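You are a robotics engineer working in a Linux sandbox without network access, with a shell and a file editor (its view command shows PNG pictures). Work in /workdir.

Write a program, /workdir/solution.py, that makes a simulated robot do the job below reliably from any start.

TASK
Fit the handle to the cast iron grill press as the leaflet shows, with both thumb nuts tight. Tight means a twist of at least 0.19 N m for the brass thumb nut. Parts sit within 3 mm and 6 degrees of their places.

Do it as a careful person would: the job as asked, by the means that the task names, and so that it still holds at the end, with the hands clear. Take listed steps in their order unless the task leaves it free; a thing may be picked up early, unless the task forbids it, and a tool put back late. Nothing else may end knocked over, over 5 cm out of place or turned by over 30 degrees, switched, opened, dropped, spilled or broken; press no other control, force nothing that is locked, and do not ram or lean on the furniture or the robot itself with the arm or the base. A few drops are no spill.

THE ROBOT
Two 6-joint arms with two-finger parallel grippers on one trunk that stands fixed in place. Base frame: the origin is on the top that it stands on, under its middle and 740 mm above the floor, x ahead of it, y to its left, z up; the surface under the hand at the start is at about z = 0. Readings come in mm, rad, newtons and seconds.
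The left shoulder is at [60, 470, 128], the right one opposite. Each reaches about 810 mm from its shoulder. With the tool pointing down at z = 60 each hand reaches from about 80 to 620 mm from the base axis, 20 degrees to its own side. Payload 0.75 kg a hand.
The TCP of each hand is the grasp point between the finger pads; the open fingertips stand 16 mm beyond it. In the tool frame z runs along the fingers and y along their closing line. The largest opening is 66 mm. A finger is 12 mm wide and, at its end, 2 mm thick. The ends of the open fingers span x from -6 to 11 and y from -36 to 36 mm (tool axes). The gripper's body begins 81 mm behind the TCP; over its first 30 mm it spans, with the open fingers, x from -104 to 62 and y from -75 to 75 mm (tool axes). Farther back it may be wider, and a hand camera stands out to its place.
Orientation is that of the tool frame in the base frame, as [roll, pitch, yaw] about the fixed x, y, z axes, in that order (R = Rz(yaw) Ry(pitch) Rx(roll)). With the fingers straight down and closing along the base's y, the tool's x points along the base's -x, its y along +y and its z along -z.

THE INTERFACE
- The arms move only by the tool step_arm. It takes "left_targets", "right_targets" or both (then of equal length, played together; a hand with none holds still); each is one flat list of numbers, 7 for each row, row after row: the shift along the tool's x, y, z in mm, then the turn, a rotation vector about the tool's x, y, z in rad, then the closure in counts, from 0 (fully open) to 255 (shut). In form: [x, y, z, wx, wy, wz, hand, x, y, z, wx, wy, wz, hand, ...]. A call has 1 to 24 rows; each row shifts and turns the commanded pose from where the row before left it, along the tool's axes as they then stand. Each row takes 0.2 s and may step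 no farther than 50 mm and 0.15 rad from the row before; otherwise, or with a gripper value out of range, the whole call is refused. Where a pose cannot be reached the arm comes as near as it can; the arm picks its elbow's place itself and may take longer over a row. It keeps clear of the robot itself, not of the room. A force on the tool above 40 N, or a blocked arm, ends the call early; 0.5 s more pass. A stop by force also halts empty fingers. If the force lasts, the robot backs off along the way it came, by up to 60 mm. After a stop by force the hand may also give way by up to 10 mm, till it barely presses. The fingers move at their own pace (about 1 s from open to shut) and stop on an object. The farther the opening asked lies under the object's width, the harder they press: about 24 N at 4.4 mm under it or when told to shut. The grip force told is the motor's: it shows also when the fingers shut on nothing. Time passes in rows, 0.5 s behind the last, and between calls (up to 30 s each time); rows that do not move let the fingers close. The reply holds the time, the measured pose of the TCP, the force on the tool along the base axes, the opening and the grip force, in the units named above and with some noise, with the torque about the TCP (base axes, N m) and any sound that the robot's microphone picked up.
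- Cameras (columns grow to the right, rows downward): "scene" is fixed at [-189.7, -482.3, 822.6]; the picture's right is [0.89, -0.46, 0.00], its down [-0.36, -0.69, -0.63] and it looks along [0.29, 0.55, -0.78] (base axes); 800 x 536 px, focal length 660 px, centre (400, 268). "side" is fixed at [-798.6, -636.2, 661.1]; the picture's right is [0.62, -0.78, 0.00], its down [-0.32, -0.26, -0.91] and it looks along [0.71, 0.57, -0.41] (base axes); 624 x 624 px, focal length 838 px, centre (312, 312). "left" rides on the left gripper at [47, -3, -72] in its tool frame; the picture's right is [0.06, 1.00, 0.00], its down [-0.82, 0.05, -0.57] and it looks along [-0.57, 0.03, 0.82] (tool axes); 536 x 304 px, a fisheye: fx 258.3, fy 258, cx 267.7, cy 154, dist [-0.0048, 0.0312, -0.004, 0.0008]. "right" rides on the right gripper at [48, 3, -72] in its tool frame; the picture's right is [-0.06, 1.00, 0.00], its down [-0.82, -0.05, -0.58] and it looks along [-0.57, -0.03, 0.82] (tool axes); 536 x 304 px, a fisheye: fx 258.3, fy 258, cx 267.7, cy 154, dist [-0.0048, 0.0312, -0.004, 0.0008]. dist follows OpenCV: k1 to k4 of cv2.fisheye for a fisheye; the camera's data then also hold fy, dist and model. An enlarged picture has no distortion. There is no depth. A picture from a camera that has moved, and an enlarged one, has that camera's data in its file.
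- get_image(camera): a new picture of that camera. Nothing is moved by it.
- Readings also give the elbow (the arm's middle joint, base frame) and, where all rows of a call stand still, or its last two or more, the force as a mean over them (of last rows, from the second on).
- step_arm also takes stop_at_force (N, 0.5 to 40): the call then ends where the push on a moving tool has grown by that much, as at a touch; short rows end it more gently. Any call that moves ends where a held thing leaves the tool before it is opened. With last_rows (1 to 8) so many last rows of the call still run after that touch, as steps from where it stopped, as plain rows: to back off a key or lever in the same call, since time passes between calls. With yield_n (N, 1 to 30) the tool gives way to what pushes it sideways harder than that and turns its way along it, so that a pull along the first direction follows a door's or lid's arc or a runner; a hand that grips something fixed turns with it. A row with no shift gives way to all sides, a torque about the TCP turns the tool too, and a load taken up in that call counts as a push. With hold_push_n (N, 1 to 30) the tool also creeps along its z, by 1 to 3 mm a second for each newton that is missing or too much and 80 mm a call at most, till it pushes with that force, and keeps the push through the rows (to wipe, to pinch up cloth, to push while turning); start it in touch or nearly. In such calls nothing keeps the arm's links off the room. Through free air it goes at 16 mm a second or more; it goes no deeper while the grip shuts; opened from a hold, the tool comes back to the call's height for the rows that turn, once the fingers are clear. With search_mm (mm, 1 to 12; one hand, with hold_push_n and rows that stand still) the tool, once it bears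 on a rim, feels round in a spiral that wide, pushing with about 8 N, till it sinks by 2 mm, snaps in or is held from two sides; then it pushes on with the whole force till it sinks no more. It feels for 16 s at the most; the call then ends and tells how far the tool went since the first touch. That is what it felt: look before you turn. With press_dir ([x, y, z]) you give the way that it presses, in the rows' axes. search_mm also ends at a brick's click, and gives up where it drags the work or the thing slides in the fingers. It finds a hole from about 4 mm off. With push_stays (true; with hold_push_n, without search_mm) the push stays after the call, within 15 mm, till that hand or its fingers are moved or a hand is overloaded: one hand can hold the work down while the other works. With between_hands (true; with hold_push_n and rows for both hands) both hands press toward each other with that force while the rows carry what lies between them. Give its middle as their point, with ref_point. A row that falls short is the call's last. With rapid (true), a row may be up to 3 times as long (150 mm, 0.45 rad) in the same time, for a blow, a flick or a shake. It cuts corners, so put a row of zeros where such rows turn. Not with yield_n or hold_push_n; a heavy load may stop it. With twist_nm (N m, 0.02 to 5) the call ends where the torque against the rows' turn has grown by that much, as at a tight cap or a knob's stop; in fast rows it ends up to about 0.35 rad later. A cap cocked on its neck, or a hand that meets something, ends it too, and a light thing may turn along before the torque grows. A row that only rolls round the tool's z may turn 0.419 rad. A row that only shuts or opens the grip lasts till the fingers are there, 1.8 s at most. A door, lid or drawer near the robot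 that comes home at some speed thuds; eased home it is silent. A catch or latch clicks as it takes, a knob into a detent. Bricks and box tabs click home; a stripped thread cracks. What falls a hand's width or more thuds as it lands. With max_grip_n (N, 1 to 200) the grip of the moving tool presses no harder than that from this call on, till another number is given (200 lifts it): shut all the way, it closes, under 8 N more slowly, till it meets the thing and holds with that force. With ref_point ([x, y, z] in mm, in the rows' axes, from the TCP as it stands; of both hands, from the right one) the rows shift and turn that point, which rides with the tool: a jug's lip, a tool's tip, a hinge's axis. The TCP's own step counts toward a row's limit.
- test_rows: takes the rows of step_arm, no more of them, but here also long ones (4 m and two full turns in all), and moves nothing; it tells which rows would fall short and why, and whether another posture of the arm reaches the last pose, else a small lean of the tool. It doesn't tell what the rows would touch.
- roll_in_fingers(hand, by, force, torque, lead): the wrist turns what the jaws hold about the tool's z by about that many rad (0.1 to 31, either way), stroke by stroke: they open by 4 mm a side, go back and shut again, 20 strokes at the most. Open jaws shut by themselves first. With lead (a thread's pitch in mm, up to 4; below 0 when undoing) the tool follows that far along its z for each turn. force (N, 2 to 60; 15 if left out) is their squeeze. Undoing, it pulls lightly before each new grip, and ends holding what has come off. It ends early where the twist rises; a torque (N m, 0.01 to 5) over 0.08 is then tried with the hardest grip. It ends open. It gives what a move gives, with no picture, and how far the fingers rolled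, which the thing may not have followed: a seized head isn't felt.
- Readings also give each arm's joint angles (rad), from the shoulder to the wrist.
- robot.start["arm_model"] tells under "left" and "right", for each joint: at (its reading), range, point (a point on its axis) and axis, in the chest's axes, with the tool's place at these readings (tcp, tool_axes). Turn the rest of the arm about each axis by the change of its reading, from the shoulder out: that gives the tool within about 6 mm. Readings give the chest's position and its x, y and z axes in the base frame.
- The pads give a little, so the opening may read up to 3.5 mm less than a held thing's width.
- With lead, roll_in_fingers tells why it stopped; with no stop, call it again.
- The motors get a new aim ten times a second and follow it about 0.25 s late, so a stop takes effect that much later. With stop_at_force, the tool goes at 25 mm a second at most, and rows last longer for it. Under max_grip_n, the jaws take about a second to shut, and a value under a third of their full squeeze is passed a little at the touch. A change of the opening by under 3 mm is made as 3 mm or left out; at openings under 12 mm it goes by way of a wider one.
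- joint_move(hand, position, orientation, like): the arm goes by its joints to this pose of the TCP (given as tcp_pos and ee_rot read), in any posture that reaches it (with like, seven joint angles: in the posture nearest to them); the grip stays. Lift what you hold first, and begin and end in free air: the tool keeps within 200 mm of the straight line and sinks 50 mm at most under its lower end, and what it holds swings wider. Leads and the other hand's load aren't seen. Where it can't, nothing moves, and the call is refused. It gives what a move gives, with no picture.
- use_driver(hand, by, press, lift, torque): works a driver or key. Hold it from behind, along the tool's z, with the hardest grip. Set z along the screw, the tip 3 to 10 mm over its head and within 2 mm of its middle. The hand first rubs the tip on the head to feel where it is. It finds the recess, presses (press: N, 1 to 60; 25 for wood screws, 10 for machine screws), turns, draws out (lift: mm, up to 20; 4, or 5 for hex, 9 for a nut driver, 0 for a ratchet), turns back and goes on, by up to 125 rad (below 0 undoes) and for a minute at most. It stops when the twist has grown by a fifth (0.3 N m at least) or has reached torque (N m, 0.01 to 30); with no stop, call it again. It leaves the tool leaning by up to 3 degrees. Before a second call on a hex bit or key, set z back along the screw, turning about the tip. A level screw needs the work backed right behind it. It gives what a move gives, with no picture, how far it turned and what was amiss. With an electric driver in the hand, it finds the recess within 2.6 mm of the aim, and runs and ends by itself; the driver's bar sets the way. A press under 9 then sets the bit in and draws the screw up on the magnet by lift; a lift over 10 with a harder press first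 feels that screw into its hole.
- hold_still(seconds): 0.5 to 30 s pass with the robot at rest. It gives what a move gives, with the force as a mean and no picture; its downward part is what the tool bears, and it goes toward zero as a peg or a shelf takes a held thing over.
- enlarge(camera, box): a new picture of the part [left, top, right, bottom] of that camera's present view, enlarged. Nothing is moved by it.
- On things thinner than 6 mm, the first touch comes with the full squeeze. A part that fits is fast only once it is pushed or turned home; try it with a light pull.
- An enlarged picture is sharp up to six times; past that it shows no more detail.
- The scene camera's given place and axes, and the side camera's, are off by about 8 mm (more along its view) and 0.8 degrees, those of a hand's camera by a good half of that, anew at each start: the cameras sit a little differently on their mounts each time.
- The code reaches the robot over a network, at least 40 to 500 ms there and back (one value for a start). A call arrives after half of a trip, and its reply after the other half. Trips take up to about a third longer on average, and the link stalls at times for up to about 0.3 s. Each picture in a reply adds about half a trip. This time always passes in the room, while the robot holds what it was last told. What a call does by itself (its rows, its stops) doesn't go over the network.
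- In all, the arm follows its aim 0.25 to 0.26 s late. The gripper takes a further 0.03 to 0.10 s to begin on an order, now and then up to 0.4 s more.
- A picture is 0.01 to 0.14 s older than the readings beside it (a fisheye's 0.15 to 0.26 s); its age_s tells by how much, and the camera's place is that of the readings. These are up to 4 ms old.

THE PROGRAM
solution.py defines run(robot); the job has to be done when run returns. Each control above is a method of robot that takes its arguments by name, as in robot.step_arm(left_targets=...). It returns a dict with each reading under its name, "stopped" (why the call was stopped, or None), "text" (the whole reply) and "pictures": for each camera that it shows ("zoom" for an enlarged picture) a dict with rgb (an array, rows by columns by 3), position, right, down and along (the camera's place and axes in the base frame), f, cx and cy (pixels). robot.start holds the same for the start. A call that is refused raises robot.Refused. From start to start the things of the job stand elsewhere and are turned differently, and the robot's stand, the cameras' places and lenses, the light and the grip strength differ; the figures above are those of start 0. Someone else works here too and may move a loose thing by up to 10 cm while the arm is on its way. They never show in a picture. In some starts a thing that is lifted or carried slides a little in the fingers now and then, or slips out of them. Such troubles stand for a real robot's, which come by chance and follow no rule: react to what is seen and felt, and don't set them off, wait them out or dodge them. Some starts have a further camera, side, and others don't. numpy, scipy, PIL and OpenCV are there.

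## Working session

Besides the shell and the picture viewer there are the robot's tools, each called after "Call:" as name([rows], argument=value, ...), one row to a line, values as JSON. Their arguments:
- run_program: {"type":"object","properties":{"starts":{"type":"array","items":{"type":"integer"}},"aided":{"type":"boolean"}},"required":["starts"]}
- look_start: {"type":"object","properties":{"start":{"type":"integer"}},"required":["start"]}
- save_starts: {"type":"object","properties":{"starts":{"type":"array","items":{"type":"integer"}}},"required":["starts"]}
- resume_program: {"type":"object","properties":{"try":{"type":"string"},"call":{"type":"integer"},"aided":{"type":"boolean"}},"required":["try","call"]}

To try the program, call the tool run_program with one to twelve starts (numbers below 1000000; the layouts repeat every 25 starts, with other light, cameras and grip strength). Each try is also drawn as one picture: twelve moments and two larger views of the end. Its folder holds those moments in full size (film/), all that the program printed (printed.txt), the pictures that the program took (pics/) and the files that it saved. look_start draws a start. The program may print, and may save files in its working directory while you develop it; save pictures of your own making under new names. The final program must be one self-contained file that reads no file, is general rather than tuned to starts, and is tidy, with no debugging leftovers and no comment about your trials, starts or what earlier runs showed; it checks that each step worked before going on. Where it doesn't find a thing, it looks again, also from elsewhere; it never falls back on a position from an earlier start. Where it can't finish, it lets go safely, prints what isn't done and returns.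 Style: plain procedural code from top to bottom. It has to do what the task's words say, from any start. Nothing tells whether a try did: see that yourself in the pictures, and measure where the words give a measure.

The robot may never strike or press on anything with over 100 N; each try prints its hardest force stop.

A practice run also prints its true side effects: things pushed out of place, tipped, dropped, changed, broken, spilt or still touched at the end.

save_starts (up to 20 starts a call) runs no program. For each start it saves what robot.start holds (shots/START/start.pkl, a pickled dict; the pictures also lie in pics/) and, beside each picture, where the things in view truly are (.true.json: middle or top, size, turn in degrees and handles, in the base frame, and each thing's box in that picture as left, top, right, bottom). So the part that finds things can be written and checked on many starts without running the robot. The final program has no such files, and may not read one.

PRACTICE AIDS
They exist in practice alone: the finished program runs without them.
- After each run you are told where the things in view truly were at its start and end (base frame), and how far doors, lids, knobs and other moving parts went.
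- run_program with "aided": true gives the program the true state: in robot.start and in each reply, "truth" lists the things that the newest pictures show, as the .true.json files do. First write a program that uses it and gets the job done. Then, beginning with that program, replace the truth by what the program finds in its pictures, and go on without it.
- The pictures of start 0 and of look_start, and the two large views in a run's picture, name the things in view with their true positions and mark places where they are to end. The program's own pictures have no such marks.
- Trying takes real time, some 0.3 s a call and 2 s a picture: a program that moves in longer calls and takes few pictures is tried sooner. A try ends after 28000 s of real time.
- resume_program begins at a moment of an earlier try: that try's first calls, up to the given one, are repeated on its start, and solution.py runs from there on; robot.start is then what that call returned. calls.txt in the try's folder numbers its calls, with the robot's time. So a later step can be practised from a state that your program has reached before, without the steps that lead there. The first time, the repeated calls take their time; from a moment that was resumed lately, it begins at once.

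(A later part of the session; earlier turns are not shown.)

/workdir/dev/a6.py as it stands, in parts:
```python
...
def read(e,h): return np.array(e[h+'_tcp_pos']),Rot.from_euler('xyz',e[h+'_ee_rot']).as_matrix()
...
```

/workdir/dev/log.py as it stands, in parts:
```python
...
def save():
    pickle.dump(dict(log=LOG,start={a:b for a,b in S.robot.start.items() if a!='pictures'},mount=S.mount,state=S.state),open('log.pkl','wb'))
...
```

View /workdir/runs/037_start908/film.png

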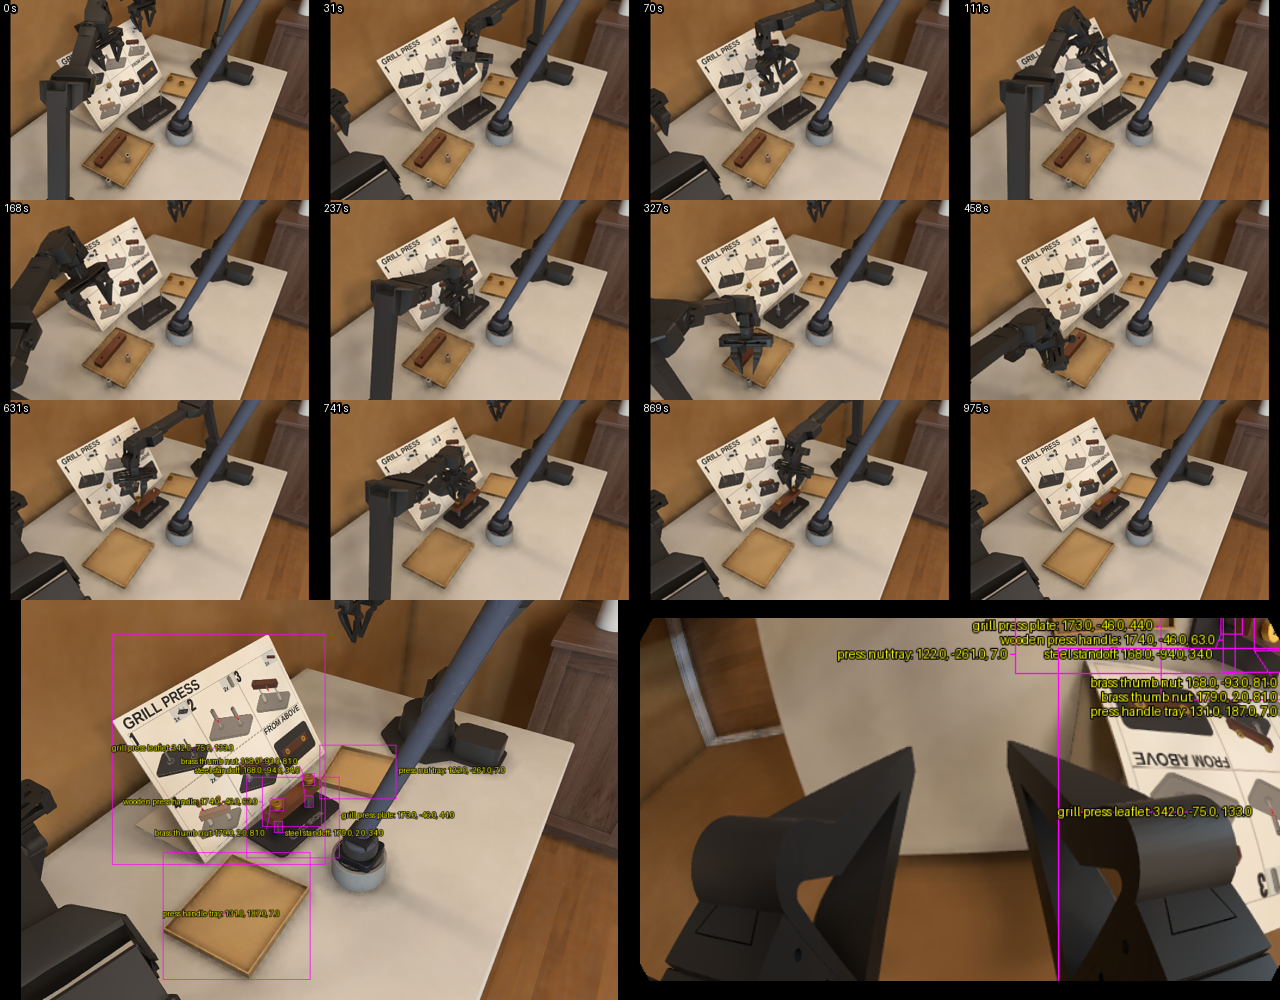

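```bash
cd /workdir && wc -l solution.py && python3 -c "import ast;ast.parse(open('solution.py').read());print('parses')" && grep -nE "open\(|truth|pickle|imwrite|\.save\(" solution.py | head; grep -n "print(" solution.py; ls runs | tail -14; for s in 903 908 921; do echo == $s; cat runs/037_start$s/printed.txt | tail -8; ls runs/037_start$s; ls runs/037_start$s/pics | grep png | wc -l; done
```

```text
1895 solution.py
parses
1888:        print("The handle is fitted and both nuts are tight.")
1890:        print(f"Stopped because {trouble}. Not done:", ", ".join(step[0] for step in left_to_do))
1895:        print(f"The hand is not clear because {trouble}.")
036_start828
036_start830
037_start903
037_start904
037_start905
037_start908
037_start910
037_start913
037_start915
037_start916
037_start919
037_start921
037_start922
037_start924
== 903
The handle is fitted and both nuts are tight.
calls.txt
film
film.png
pics
printed.txt
solution.py
137
== 908
The handle is fitted and both nuts are tight.
calls.txt
film
film.png
pics
printed.txt
solution.py
127
== 921
The handle is fitted and both nuts are tight.
calls.txt
film
film.png
pics
printed.txt
solution.py
121
```

```bash
cd /workdir && for s in 903 904 905 908 910 913 915 916 919 921 922 924; do echo "== $s: calls $(wc -l < runs/037_start$s/calls.txt)"; done; sed -n 1,12p runs/037_start903/calls.txt | cut -c1-220; ls runs/037_start903/pics | grep png | tr '\n' ' '
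```

```text
== 903: calls 506
== 904: calls 493
== 905: calls 510
== 908: calls 557
== 910: calls 407
== 913: calls 431
== 915: calls 434
== 916: calls 422
== 919: calls 446
== 921: calls 489
== 922: calls 449
== 924: calls 441
1 0.9 s joint_move
2 4.9 s step_arm
3 5.8 s joint_move
4 7.3 s step_arm
5 8.2 s joint_move
6 10.9 s step_arm
7 11.8 s joint_move
8 13.6 s step_arm
9 13.8 s get_image
10 16.2 s joint_move
11 19.8 s step_arm
12 20.0 s get_image
000_left.png 000_right.png 000_scene.png 000_side.png 011_scene.png 015_right.png 019_right.png 023_right.png 024_right.png 029_right.png 033_right.png 034_right.png 039_right.png 040_right.png 046_right.png 047_zoom.png 051_zoom.png 055_zoom.png 059_zoom.png 066_left.png 070_left.png 074_left.png 079_left.png 083_left.png 088_left.png 089_left.png 094_left.png 095_zoom.png 096_zoom.png 100_zoom.png 104_zoom.png 105_zoom.png 108_zoom.png 112_left.png 113_zoom.png 128_left.png 134_right.png 135_zoom.png 149_right.png 155_zoom.png 161_zoom.png 166_zoom.png 171_left.png 172_zoom.png 173_zoom.png 177_zoom.png 178_zoom.png 180_zoom.png 181_zoom.png 186_zoom.png 191_zoom.png 197_zoom.png 205_zoom.png 206_zoom.png 210_left.png 211_zoom.png 212_zoom.png 218_zoom.png 220_zoom.png 225_zoom.png 226_zoom.png 231_zoom.png 237_zoom.png 244_zoom.png 245_zoom.png 251_left.png 252_left.png 253_zoom.png 256_left.png 257_zoom.png 258_zoom.png 268_zoom.png 270_zoom.png 271_zoom.png 275_zoom.png 276_zoom.png 283_zoom.png 288_zoom.png 296_zoom.png 301_right.png 302_zoom.png 303_zoom.png 309_zoom.png 311_zoom.png 315_zoom.png 319_zoom.png 325_zoom.png 335_zoom.png 336_zoom.png 340_zoom.png 344_zoom.png 350_zoom.png 356_zoom.png 360_right.png 361_zoom.png 362_zoom.png 368_zoom.png 370_zoom.png 378_zoom.png 380_zoom.png 385_zoom.png 387_zoom.png 395_zoom.png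 397_zoom.png 403_zoom.png 405_zoom.png 409_zoom.png 413_right.png 415_zoom.png 419_zoom.png 420_zoom.png 427_zoom.png 428_zoom.png 433_zoom.png 440_zoom.png 449_zoom.png 450_zoom.png 457_zoom.png 464_zoom.png 465_zoom.png 474_zoom.png 486_left.png 488_zoom.png 492_zoom.png 500_zoom.png 501_zoom.png 506_zoom.png 507_zoom.png 514_zoom.png 515_zoom.png 525_zoom.png 526_zoom.png 533_zoom.png 534_zoom.png 539_zoom.png 540_zoom.png 551_zoom.png 
```

```bash
cd /workdir && cmp solution.py runs/037_start903/solution.py && echo "same as the tried file"; cat > /tmp/mont.py <<'EOF'
import sys,glob,os
from PIL import Image, ImageDraw
def mont(s, ranges, out, cols=5, w=380, h=270):
    fs=sorted(glob.glob(f'runs/037_start{s}/pics/*.png'))
    fs=[f for f in fs if any(a<=int(os.path.basename(f)[:3])<=b for a,b in ranges)]
    rows=(len(fs)+cols-1)//cols
    M=Image.new('RGB',(cols*w,rows*h),'black')
    d=ImageDraw.Draw(M)
    for i,f in enumerate(fs):
        im=Image.open(f).convert('RGB'); im.thumbnail((w-4,h-4))
        x,y=(i%cols)*w,(i//cols)*h
        M.paste(im,(x,y)); d.rectangle([x,y,x+95,y+13],fill='black'); d.text((x+2,y+1),os.path.basename(f),fill='yellow')
    M.save(out); print(out,len(fs))
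mont(903,[(197,258),(296,362)],'/tmp/m903.png',cols=6,w=320,h=230)
mont(921,[(185,300)],'/tmp/m921.png',cols=6,w=320,h=230)
mont(908,[(240,400)],'/tmp/m908.png',cols=6,w=320,h=230)
EOF
python3 /tmp/mont.py
```

```text
same as the tried file
/tmp/m903.png 38
/tmp/m921.png 26
/tmp/m908.png 37
```

View /tmp/m903.png

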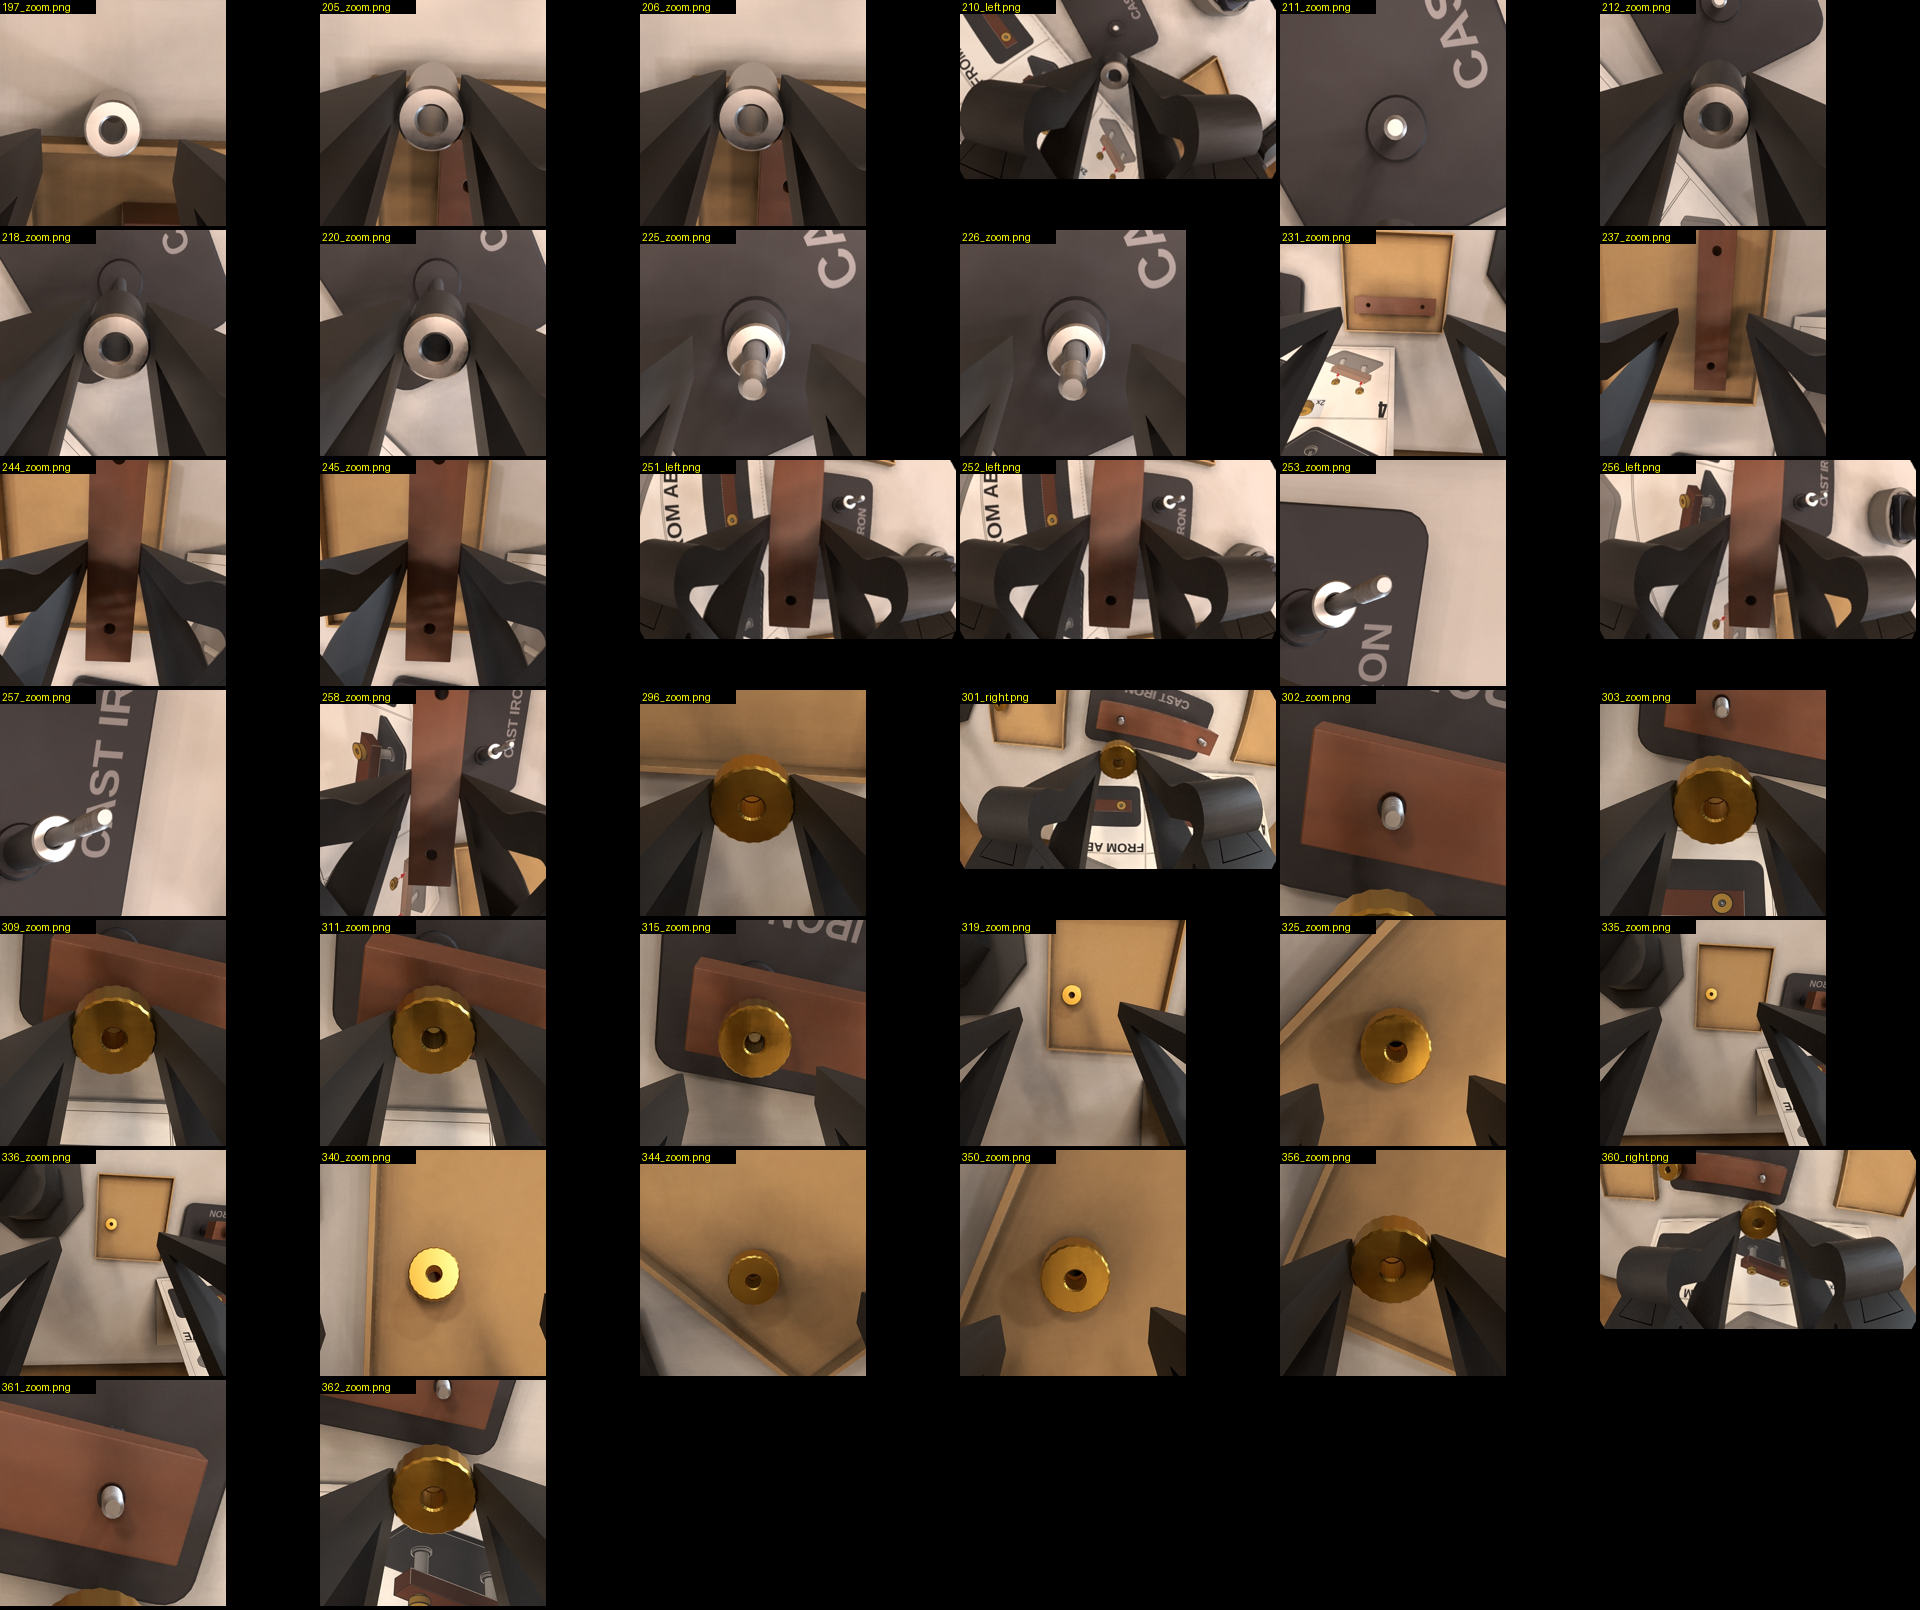

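View /tmp/m921.png

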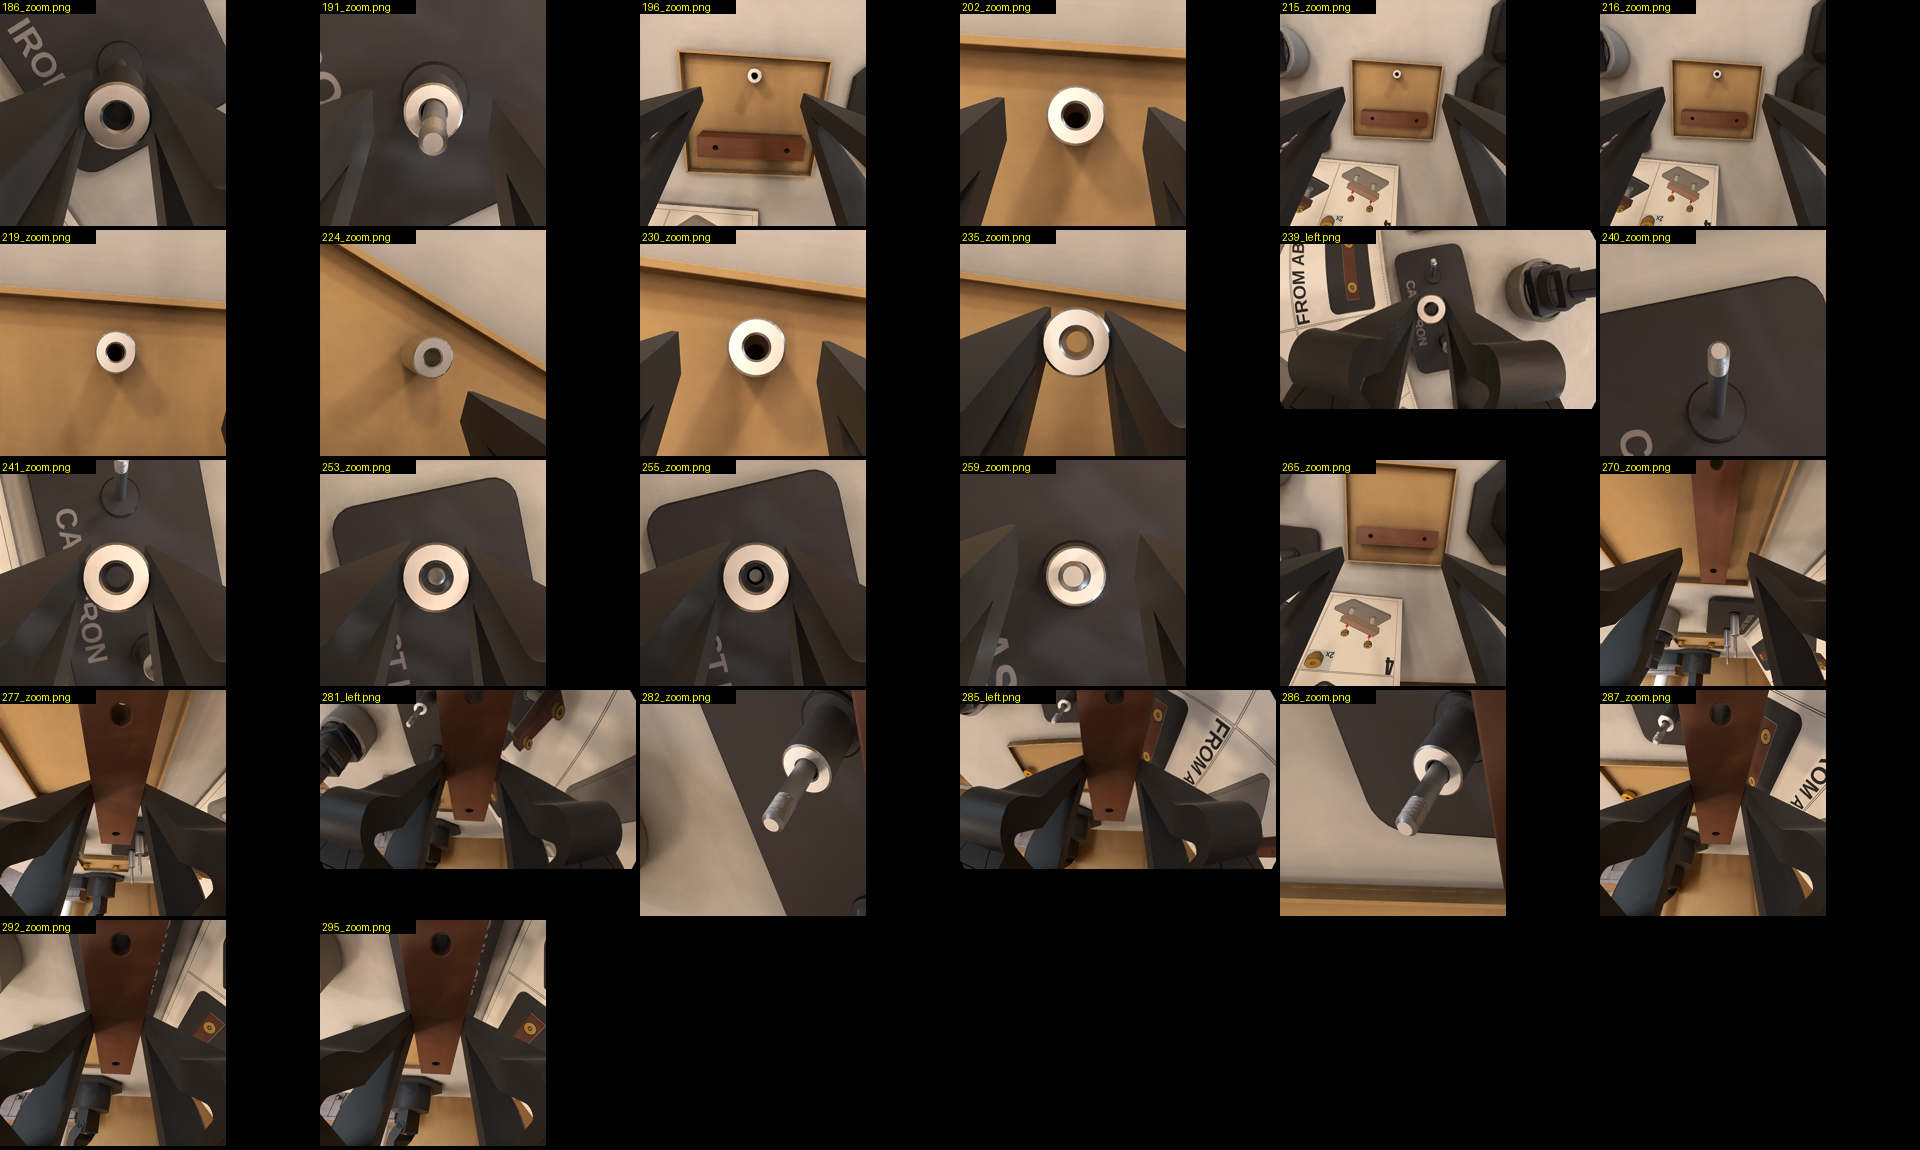

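View /tmp/m908.png

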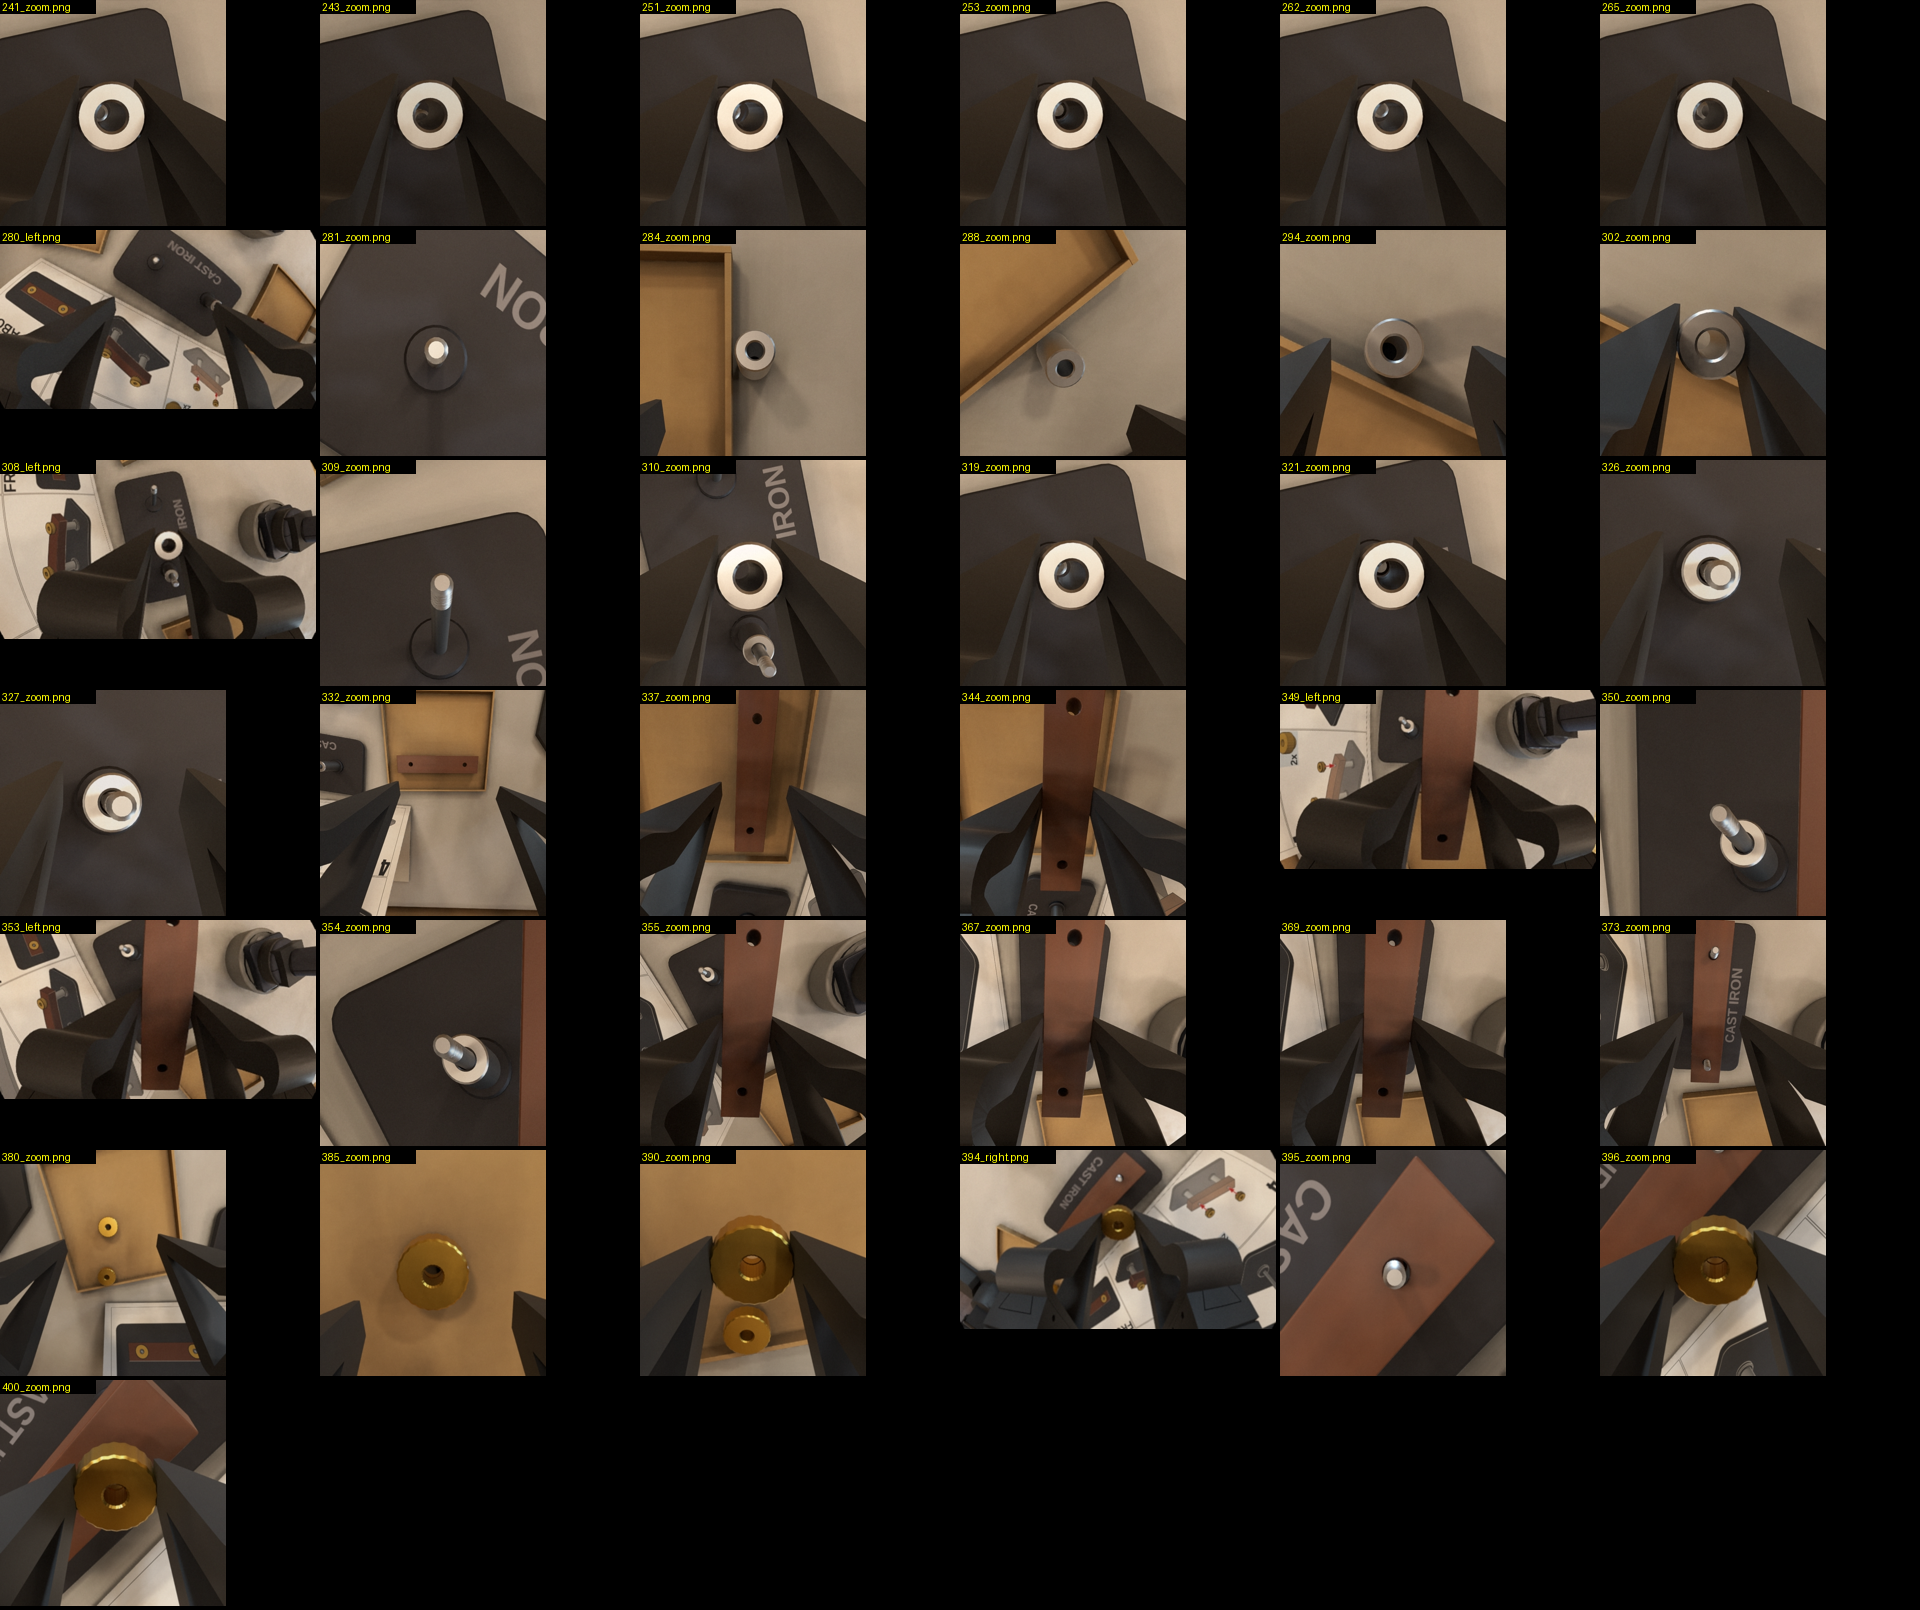

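```bash
cd /workdir && echo 903; sed -n 318,338p runs/037_start903/calls.txt | cut -c1-160; echo 921; sed -n 198,217p runs/037_start921/calls.txt | cut -c1-160; echo 908; sed -n 258,283p runs/037_start908/calls.txt | cut -c1-160; grep -n "^def " solution.py | tr '\n' ' '
```

```text
903
318 569.7 s enlarge
319 571.9 s step_arm
320 573.8 s step_arm
321 575.1 s step_arm
322 576.4 s step_arm
323 577.7 s step_arm
324 577.9 s enlarge
325 580.0 s step_arm
326 580.2 s enlarge
327 581.7 s step_arm
328 583.1 s step_arm
329 584.4 s step_arm
330 585.7 s step_arm
331 587.0 s step_arm
332 588.2 s step_arm
333 588.4 s enlarge
334 590.5 s step_arm
335 590.8 s enlarge
336 592.3 s step_arm
337 593.6 s step_arm
338 594.9 s step_arm
921
198 371.2 s step_arm
199 372.0 s joint_move
200 375.0 s step_arm
201 375.1 s get_image
202 375.4 s enlarge
203 375.8 s enlarge
204 378.0 s step_arm
205 379.7 s step_arm
206 380.9 s step_arm
207 382.1 s step_arm
208 383.3 s step_arm
209 384.5 s step_arm
210 385.7 s step_arm
211 386.9 s step_arm
212 388.1 s step_arm
213 389.3 s step_arm
214 389.4 s enlarge
215 391.6 s step_arm
216 391.7 s enlarge
217 396.3 s step_arm
908
258 474.3 s step_arm
259 475.4 s step_arm
260 477.7 s step_arm
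261 477.9 s enlarge
262 480.6 s step_arm
263 481.4 s joint_move
264 487.0 s step_arm
265 489.7 s step_arm
266 489.8 s get_image
267 490.3 s enlarge
268 490.8 s enlarge
269 493.3 s step_arm
270 494.8 s step_arm
271 496.1 s step_arm
272 497.3 s step_arm
273 498.6 s step_arm
274 499.9 s step_arm
275 501.2 s step_arm
276 502.5 s step_arm
277 502.6 s enlarge
278 504.6 s step_arm
279 504.7 s enlarge
280 509.5 s step_arm
281 510.6 s step_arm
282 512.7 s step_arm
283 512.8 s enlarge
85:def turn(vector): 89:def turn_vector(matrix): 93:def pose(position=(0, 0, 0), rotation=np.eye(3)): 99:def inverse(T): 103:def apply(T, points): 107:def shifted(T, by): 111:def difference(T, other): 116:def unit(vectors): 120:def from_axes(position, axes): 125:def flat_pose(x, y, yaw, z=0.0): 129:def pointing(yaw, lean=0.0): 134:def yaw_of(T): 138:def yaw_and_lean(tool): 143:def is_round(shape): 147:def outline(half, corner, spacing): 165:def shell(shape, T): 172:def lying(shape, tilt, yaw): 178:def rim(points, normals, z): 184:def line(start, end, count): 201:def forward(hand, q): 213:def jacobian(hand, q, point): 218:def true_pose(hand, q, state=None): 227:def solve_joints(hand, target, q, true=True): 241:def read_pose(hand): 246:def take_readings(reply): 253:def tool_now(hand): 257:def joints_for(hand, target): 269:def waist_margin(hand, target): 277:def tipped(hand, tool, pivot, axis, most): 288:def stretch(hand, target): 293:def reachable(hand, target): 304:def call(name, **arguments): 311:def span(shape, grip): 316:def holds(hand, shape, grip=np.eye(4)): 320:def lose_sight(place): 325:def check_grip(hand): 333:def lag_at(hand, q): 341:def pin(hand): 355:def play(hand, rows, end, **options): 367:def wrist_angle(hand): 371:def roll(hand, by, pace=0.41, **options): 378:def send(hand, commands, **options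): 392:def drive(hand, path, learn=False, **options): 412:def move(hand, *targets, pace=30.0, **options): 430:def rise(hand, height): 434:def retreat(hand): 441:def climb(hand): 447:def park(hand, height=PARK_HEIGHT): 454:def withdraw(hand): 464:def travel(hand, target, *onward): 478:def set_fingers(hand, gap): 483:def finger_gap(hand): 487:def pose_error(hand, target, point): 493:def nudge(hand, target, point, tolerance, **options): 509:def tolerances(sideways, height, tilt, twist): 513:def settle(hand, target, point, tolerance, tries=10): 530:def given_pose(picture): 534:def camera_on_tool(hand, state): 539:def camera_pose(view, state=None): 546:def pixels(view, points): 557:def project(view, points): 561:def sample(image, uv): 566:def on_fingers(points, gap): 571:def blank_out(view, corners): 578:def blank_out_part(view, part): 585:def blank_out_mounted(view): 591:def shows(view, points): 595:def make_view(picture, hand=None): 611:def take(camera, box=None): 625:def take_close(hand, centre, radius): 635:def find_edges(image, uv, normals, reach, least): 657:def stamp(image, points, values): 665:def grain(image, blur): 673:def match(grains, points, normals, weights): 679:def slide_edges(image, uv, normals, reach): 691:def fit_edges(view, image, edges, place, belief, spread, guess, reaches, least, noise=1.0, roam=0): 720:def tone(image, shape): 725:def search(view, shape, centre, half): 755:def unhidden(edges, camera, shape, z): 763:def part_edges(shape, seen): 789:def in_line(camera, points, blocks): 799:def search_fallen(view, shape, centre, half, step, known): 824:def fit_part(view, image, shape, seen, spread, roam): 847:def plate_pose(): 851:def seat(stud, z, plate=None): 856:def block(T, half, low, high): 860:def leaflet_foot(): 866:def leaflet_block(nearer=0): 871:def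 surroundings(): 886:def part_block(part, margin=0): 890:def loose_blocks(but=None): 894:def on_plate(): 900:def things(but=None): 905:def obstacles(but=None): 911:def distances(points, blocks): 917:def clearance(tool, gap, blocks, stroke=0): 934:def viewpoint(hand, centre, yaw, lean, distance, ahead, past): 956:def go_to_look(hand, centre, yaw, lean, distance, ahead=20, past=()): 966:def begin(robot): 991:def forget(which, spread): 997:def spot_plate(view): 1004:def allow_for_drift(view): 1011:def plate_in_camera(view, state): 1015:def fit_plate(view, place, least=15): 1027:def fit_stud(hand, stud): 1047:def fit_fingers(hand): 1059:def calibrate(hand): 1081:def find_leaflet(views): 1106:def middle_of(part): 1110:def is_upright(T): 1114:def nearer_hand(point): 1118:def apart(places, others): 1123:def floor_under(point): 1131:def refit(view, shape, T, roam, tilt=0): 1140:def look_over(centre, distance, wanted=()): 1171:def suspects(shape, centre): 1189:def confirm(shape, place): 1195:def fit_fallen(views, shape, place): 1213:def examine(shape, place): 1238:def search_spots(hand): 1244:def find(shape): 1267:def grips(shape, leans): 1283:def end_grips(shape): 1291:def symmetries(shape): 1298:def slants(shape, T, grip): 1303:def stance(hand, shape, T, grip, blocks, spares=(7, 4.5, 3), tip=3): 1331:def plan(hand, part, start, goal): 1348:def measure_held(hand): 1366:def way_back(tool, gap, part): 1373:def pick(hand, part, way): 1401:def let_go(hand): 1406:def free_spots(hand, part, tilt): 1423:def put_down(hand, goal): 1437:def leads_on(hand, part, spot, goal): 1447:def plan_aside(hands, part, goal): 1472:def pushes(hands, part): 1489:def plan_push(hands, part): 1510:def push(hand, part, first, last): 1525:def fetch(shape, goal): 1552:def find_plate(hand): 1563:def look_at_stud(hand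, stud, tool): 1569:def sight(hand, studs, tool): 1579:def margin_above(hand, T): 1583:def best_hand(T): 1587:def shortfall(place): 1595:def pulls(place, stud, blocks): 1610:def plan_pull(): 1619:def pull(stud, length): 1646:def bring_within_reach(): 1657:def fine(shape): 1661:def has_slid(hand): 1668:def enter(hand, stud, turned, aside): 1686:def set_on(hand, stud, z): 1710:def seen_on(hand, shape, stud, z, spread=3): 1718:def is_on(hand, shape, stud, z): 1727:def mount(shape, stud, z): 1741:def nut_grip(hand, centre, yaw, pads=NUT_PADS): 1748:def take_nut(hand, stud, z, spread, pads): 1762:def release_nut(hand, wrist): 1770:def twisted(hand, by, pace, torque): 1779:def tighten(hand, stud): 1793:def screw_down(stud): 1826:def leave_off(): 1838:def persist(step, *arguments): 1850:def prepare(): 1881:def run(robot): 
```

```bash
cd /workdir && cat > /tmp/mont2.py <<'EOF'
import sys,glob,os
from PIL import Image, ImageDraw
def strip(s, cols=18, w=108, h=108):
    fs=sorted(glob.glob(f'runs/037_start{s}/pics/*_zoom.png'))
    rows=(len(fs)+cols-1)//cols
    M=Image.new('RGB',(cols*w,rows*h+16),'black')
    d=ImageDraw.Draw(M); d.text((2,2),f'START {s}',fill='cyan')
    for i,f in enumerate(fs):
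        im=Image.open(f).convert('RGB'); im.thumbnail((w-2,h-2))
        x,y=(i%cols)*w,(i//cols)*h+16
        M.paste(im,(x,y)); d.rectangle([x,y,x+22,y+11],fill='black'); d.text((x+2,y),os.path.basename(f)[:3],fill='yellow')
    return M
for k,g in enumerate([(904,905,910),(913,915,916),(919,922,924)]):
    ms=[strip(s) for s in g]
    M=Image.new('RGB',(ms[0].width,sum(m.height for m in ms)))
    y=0
    for m in ms: M.paste(m,(0,y)); y+=m.height
    M.save(f'/tmp/all{k}.png'); print(M.size)
EOF
python3 /tmp/mont2.py
```

```text
(1944, 1776)
(1944, 1668)
(1944, 1776)
```

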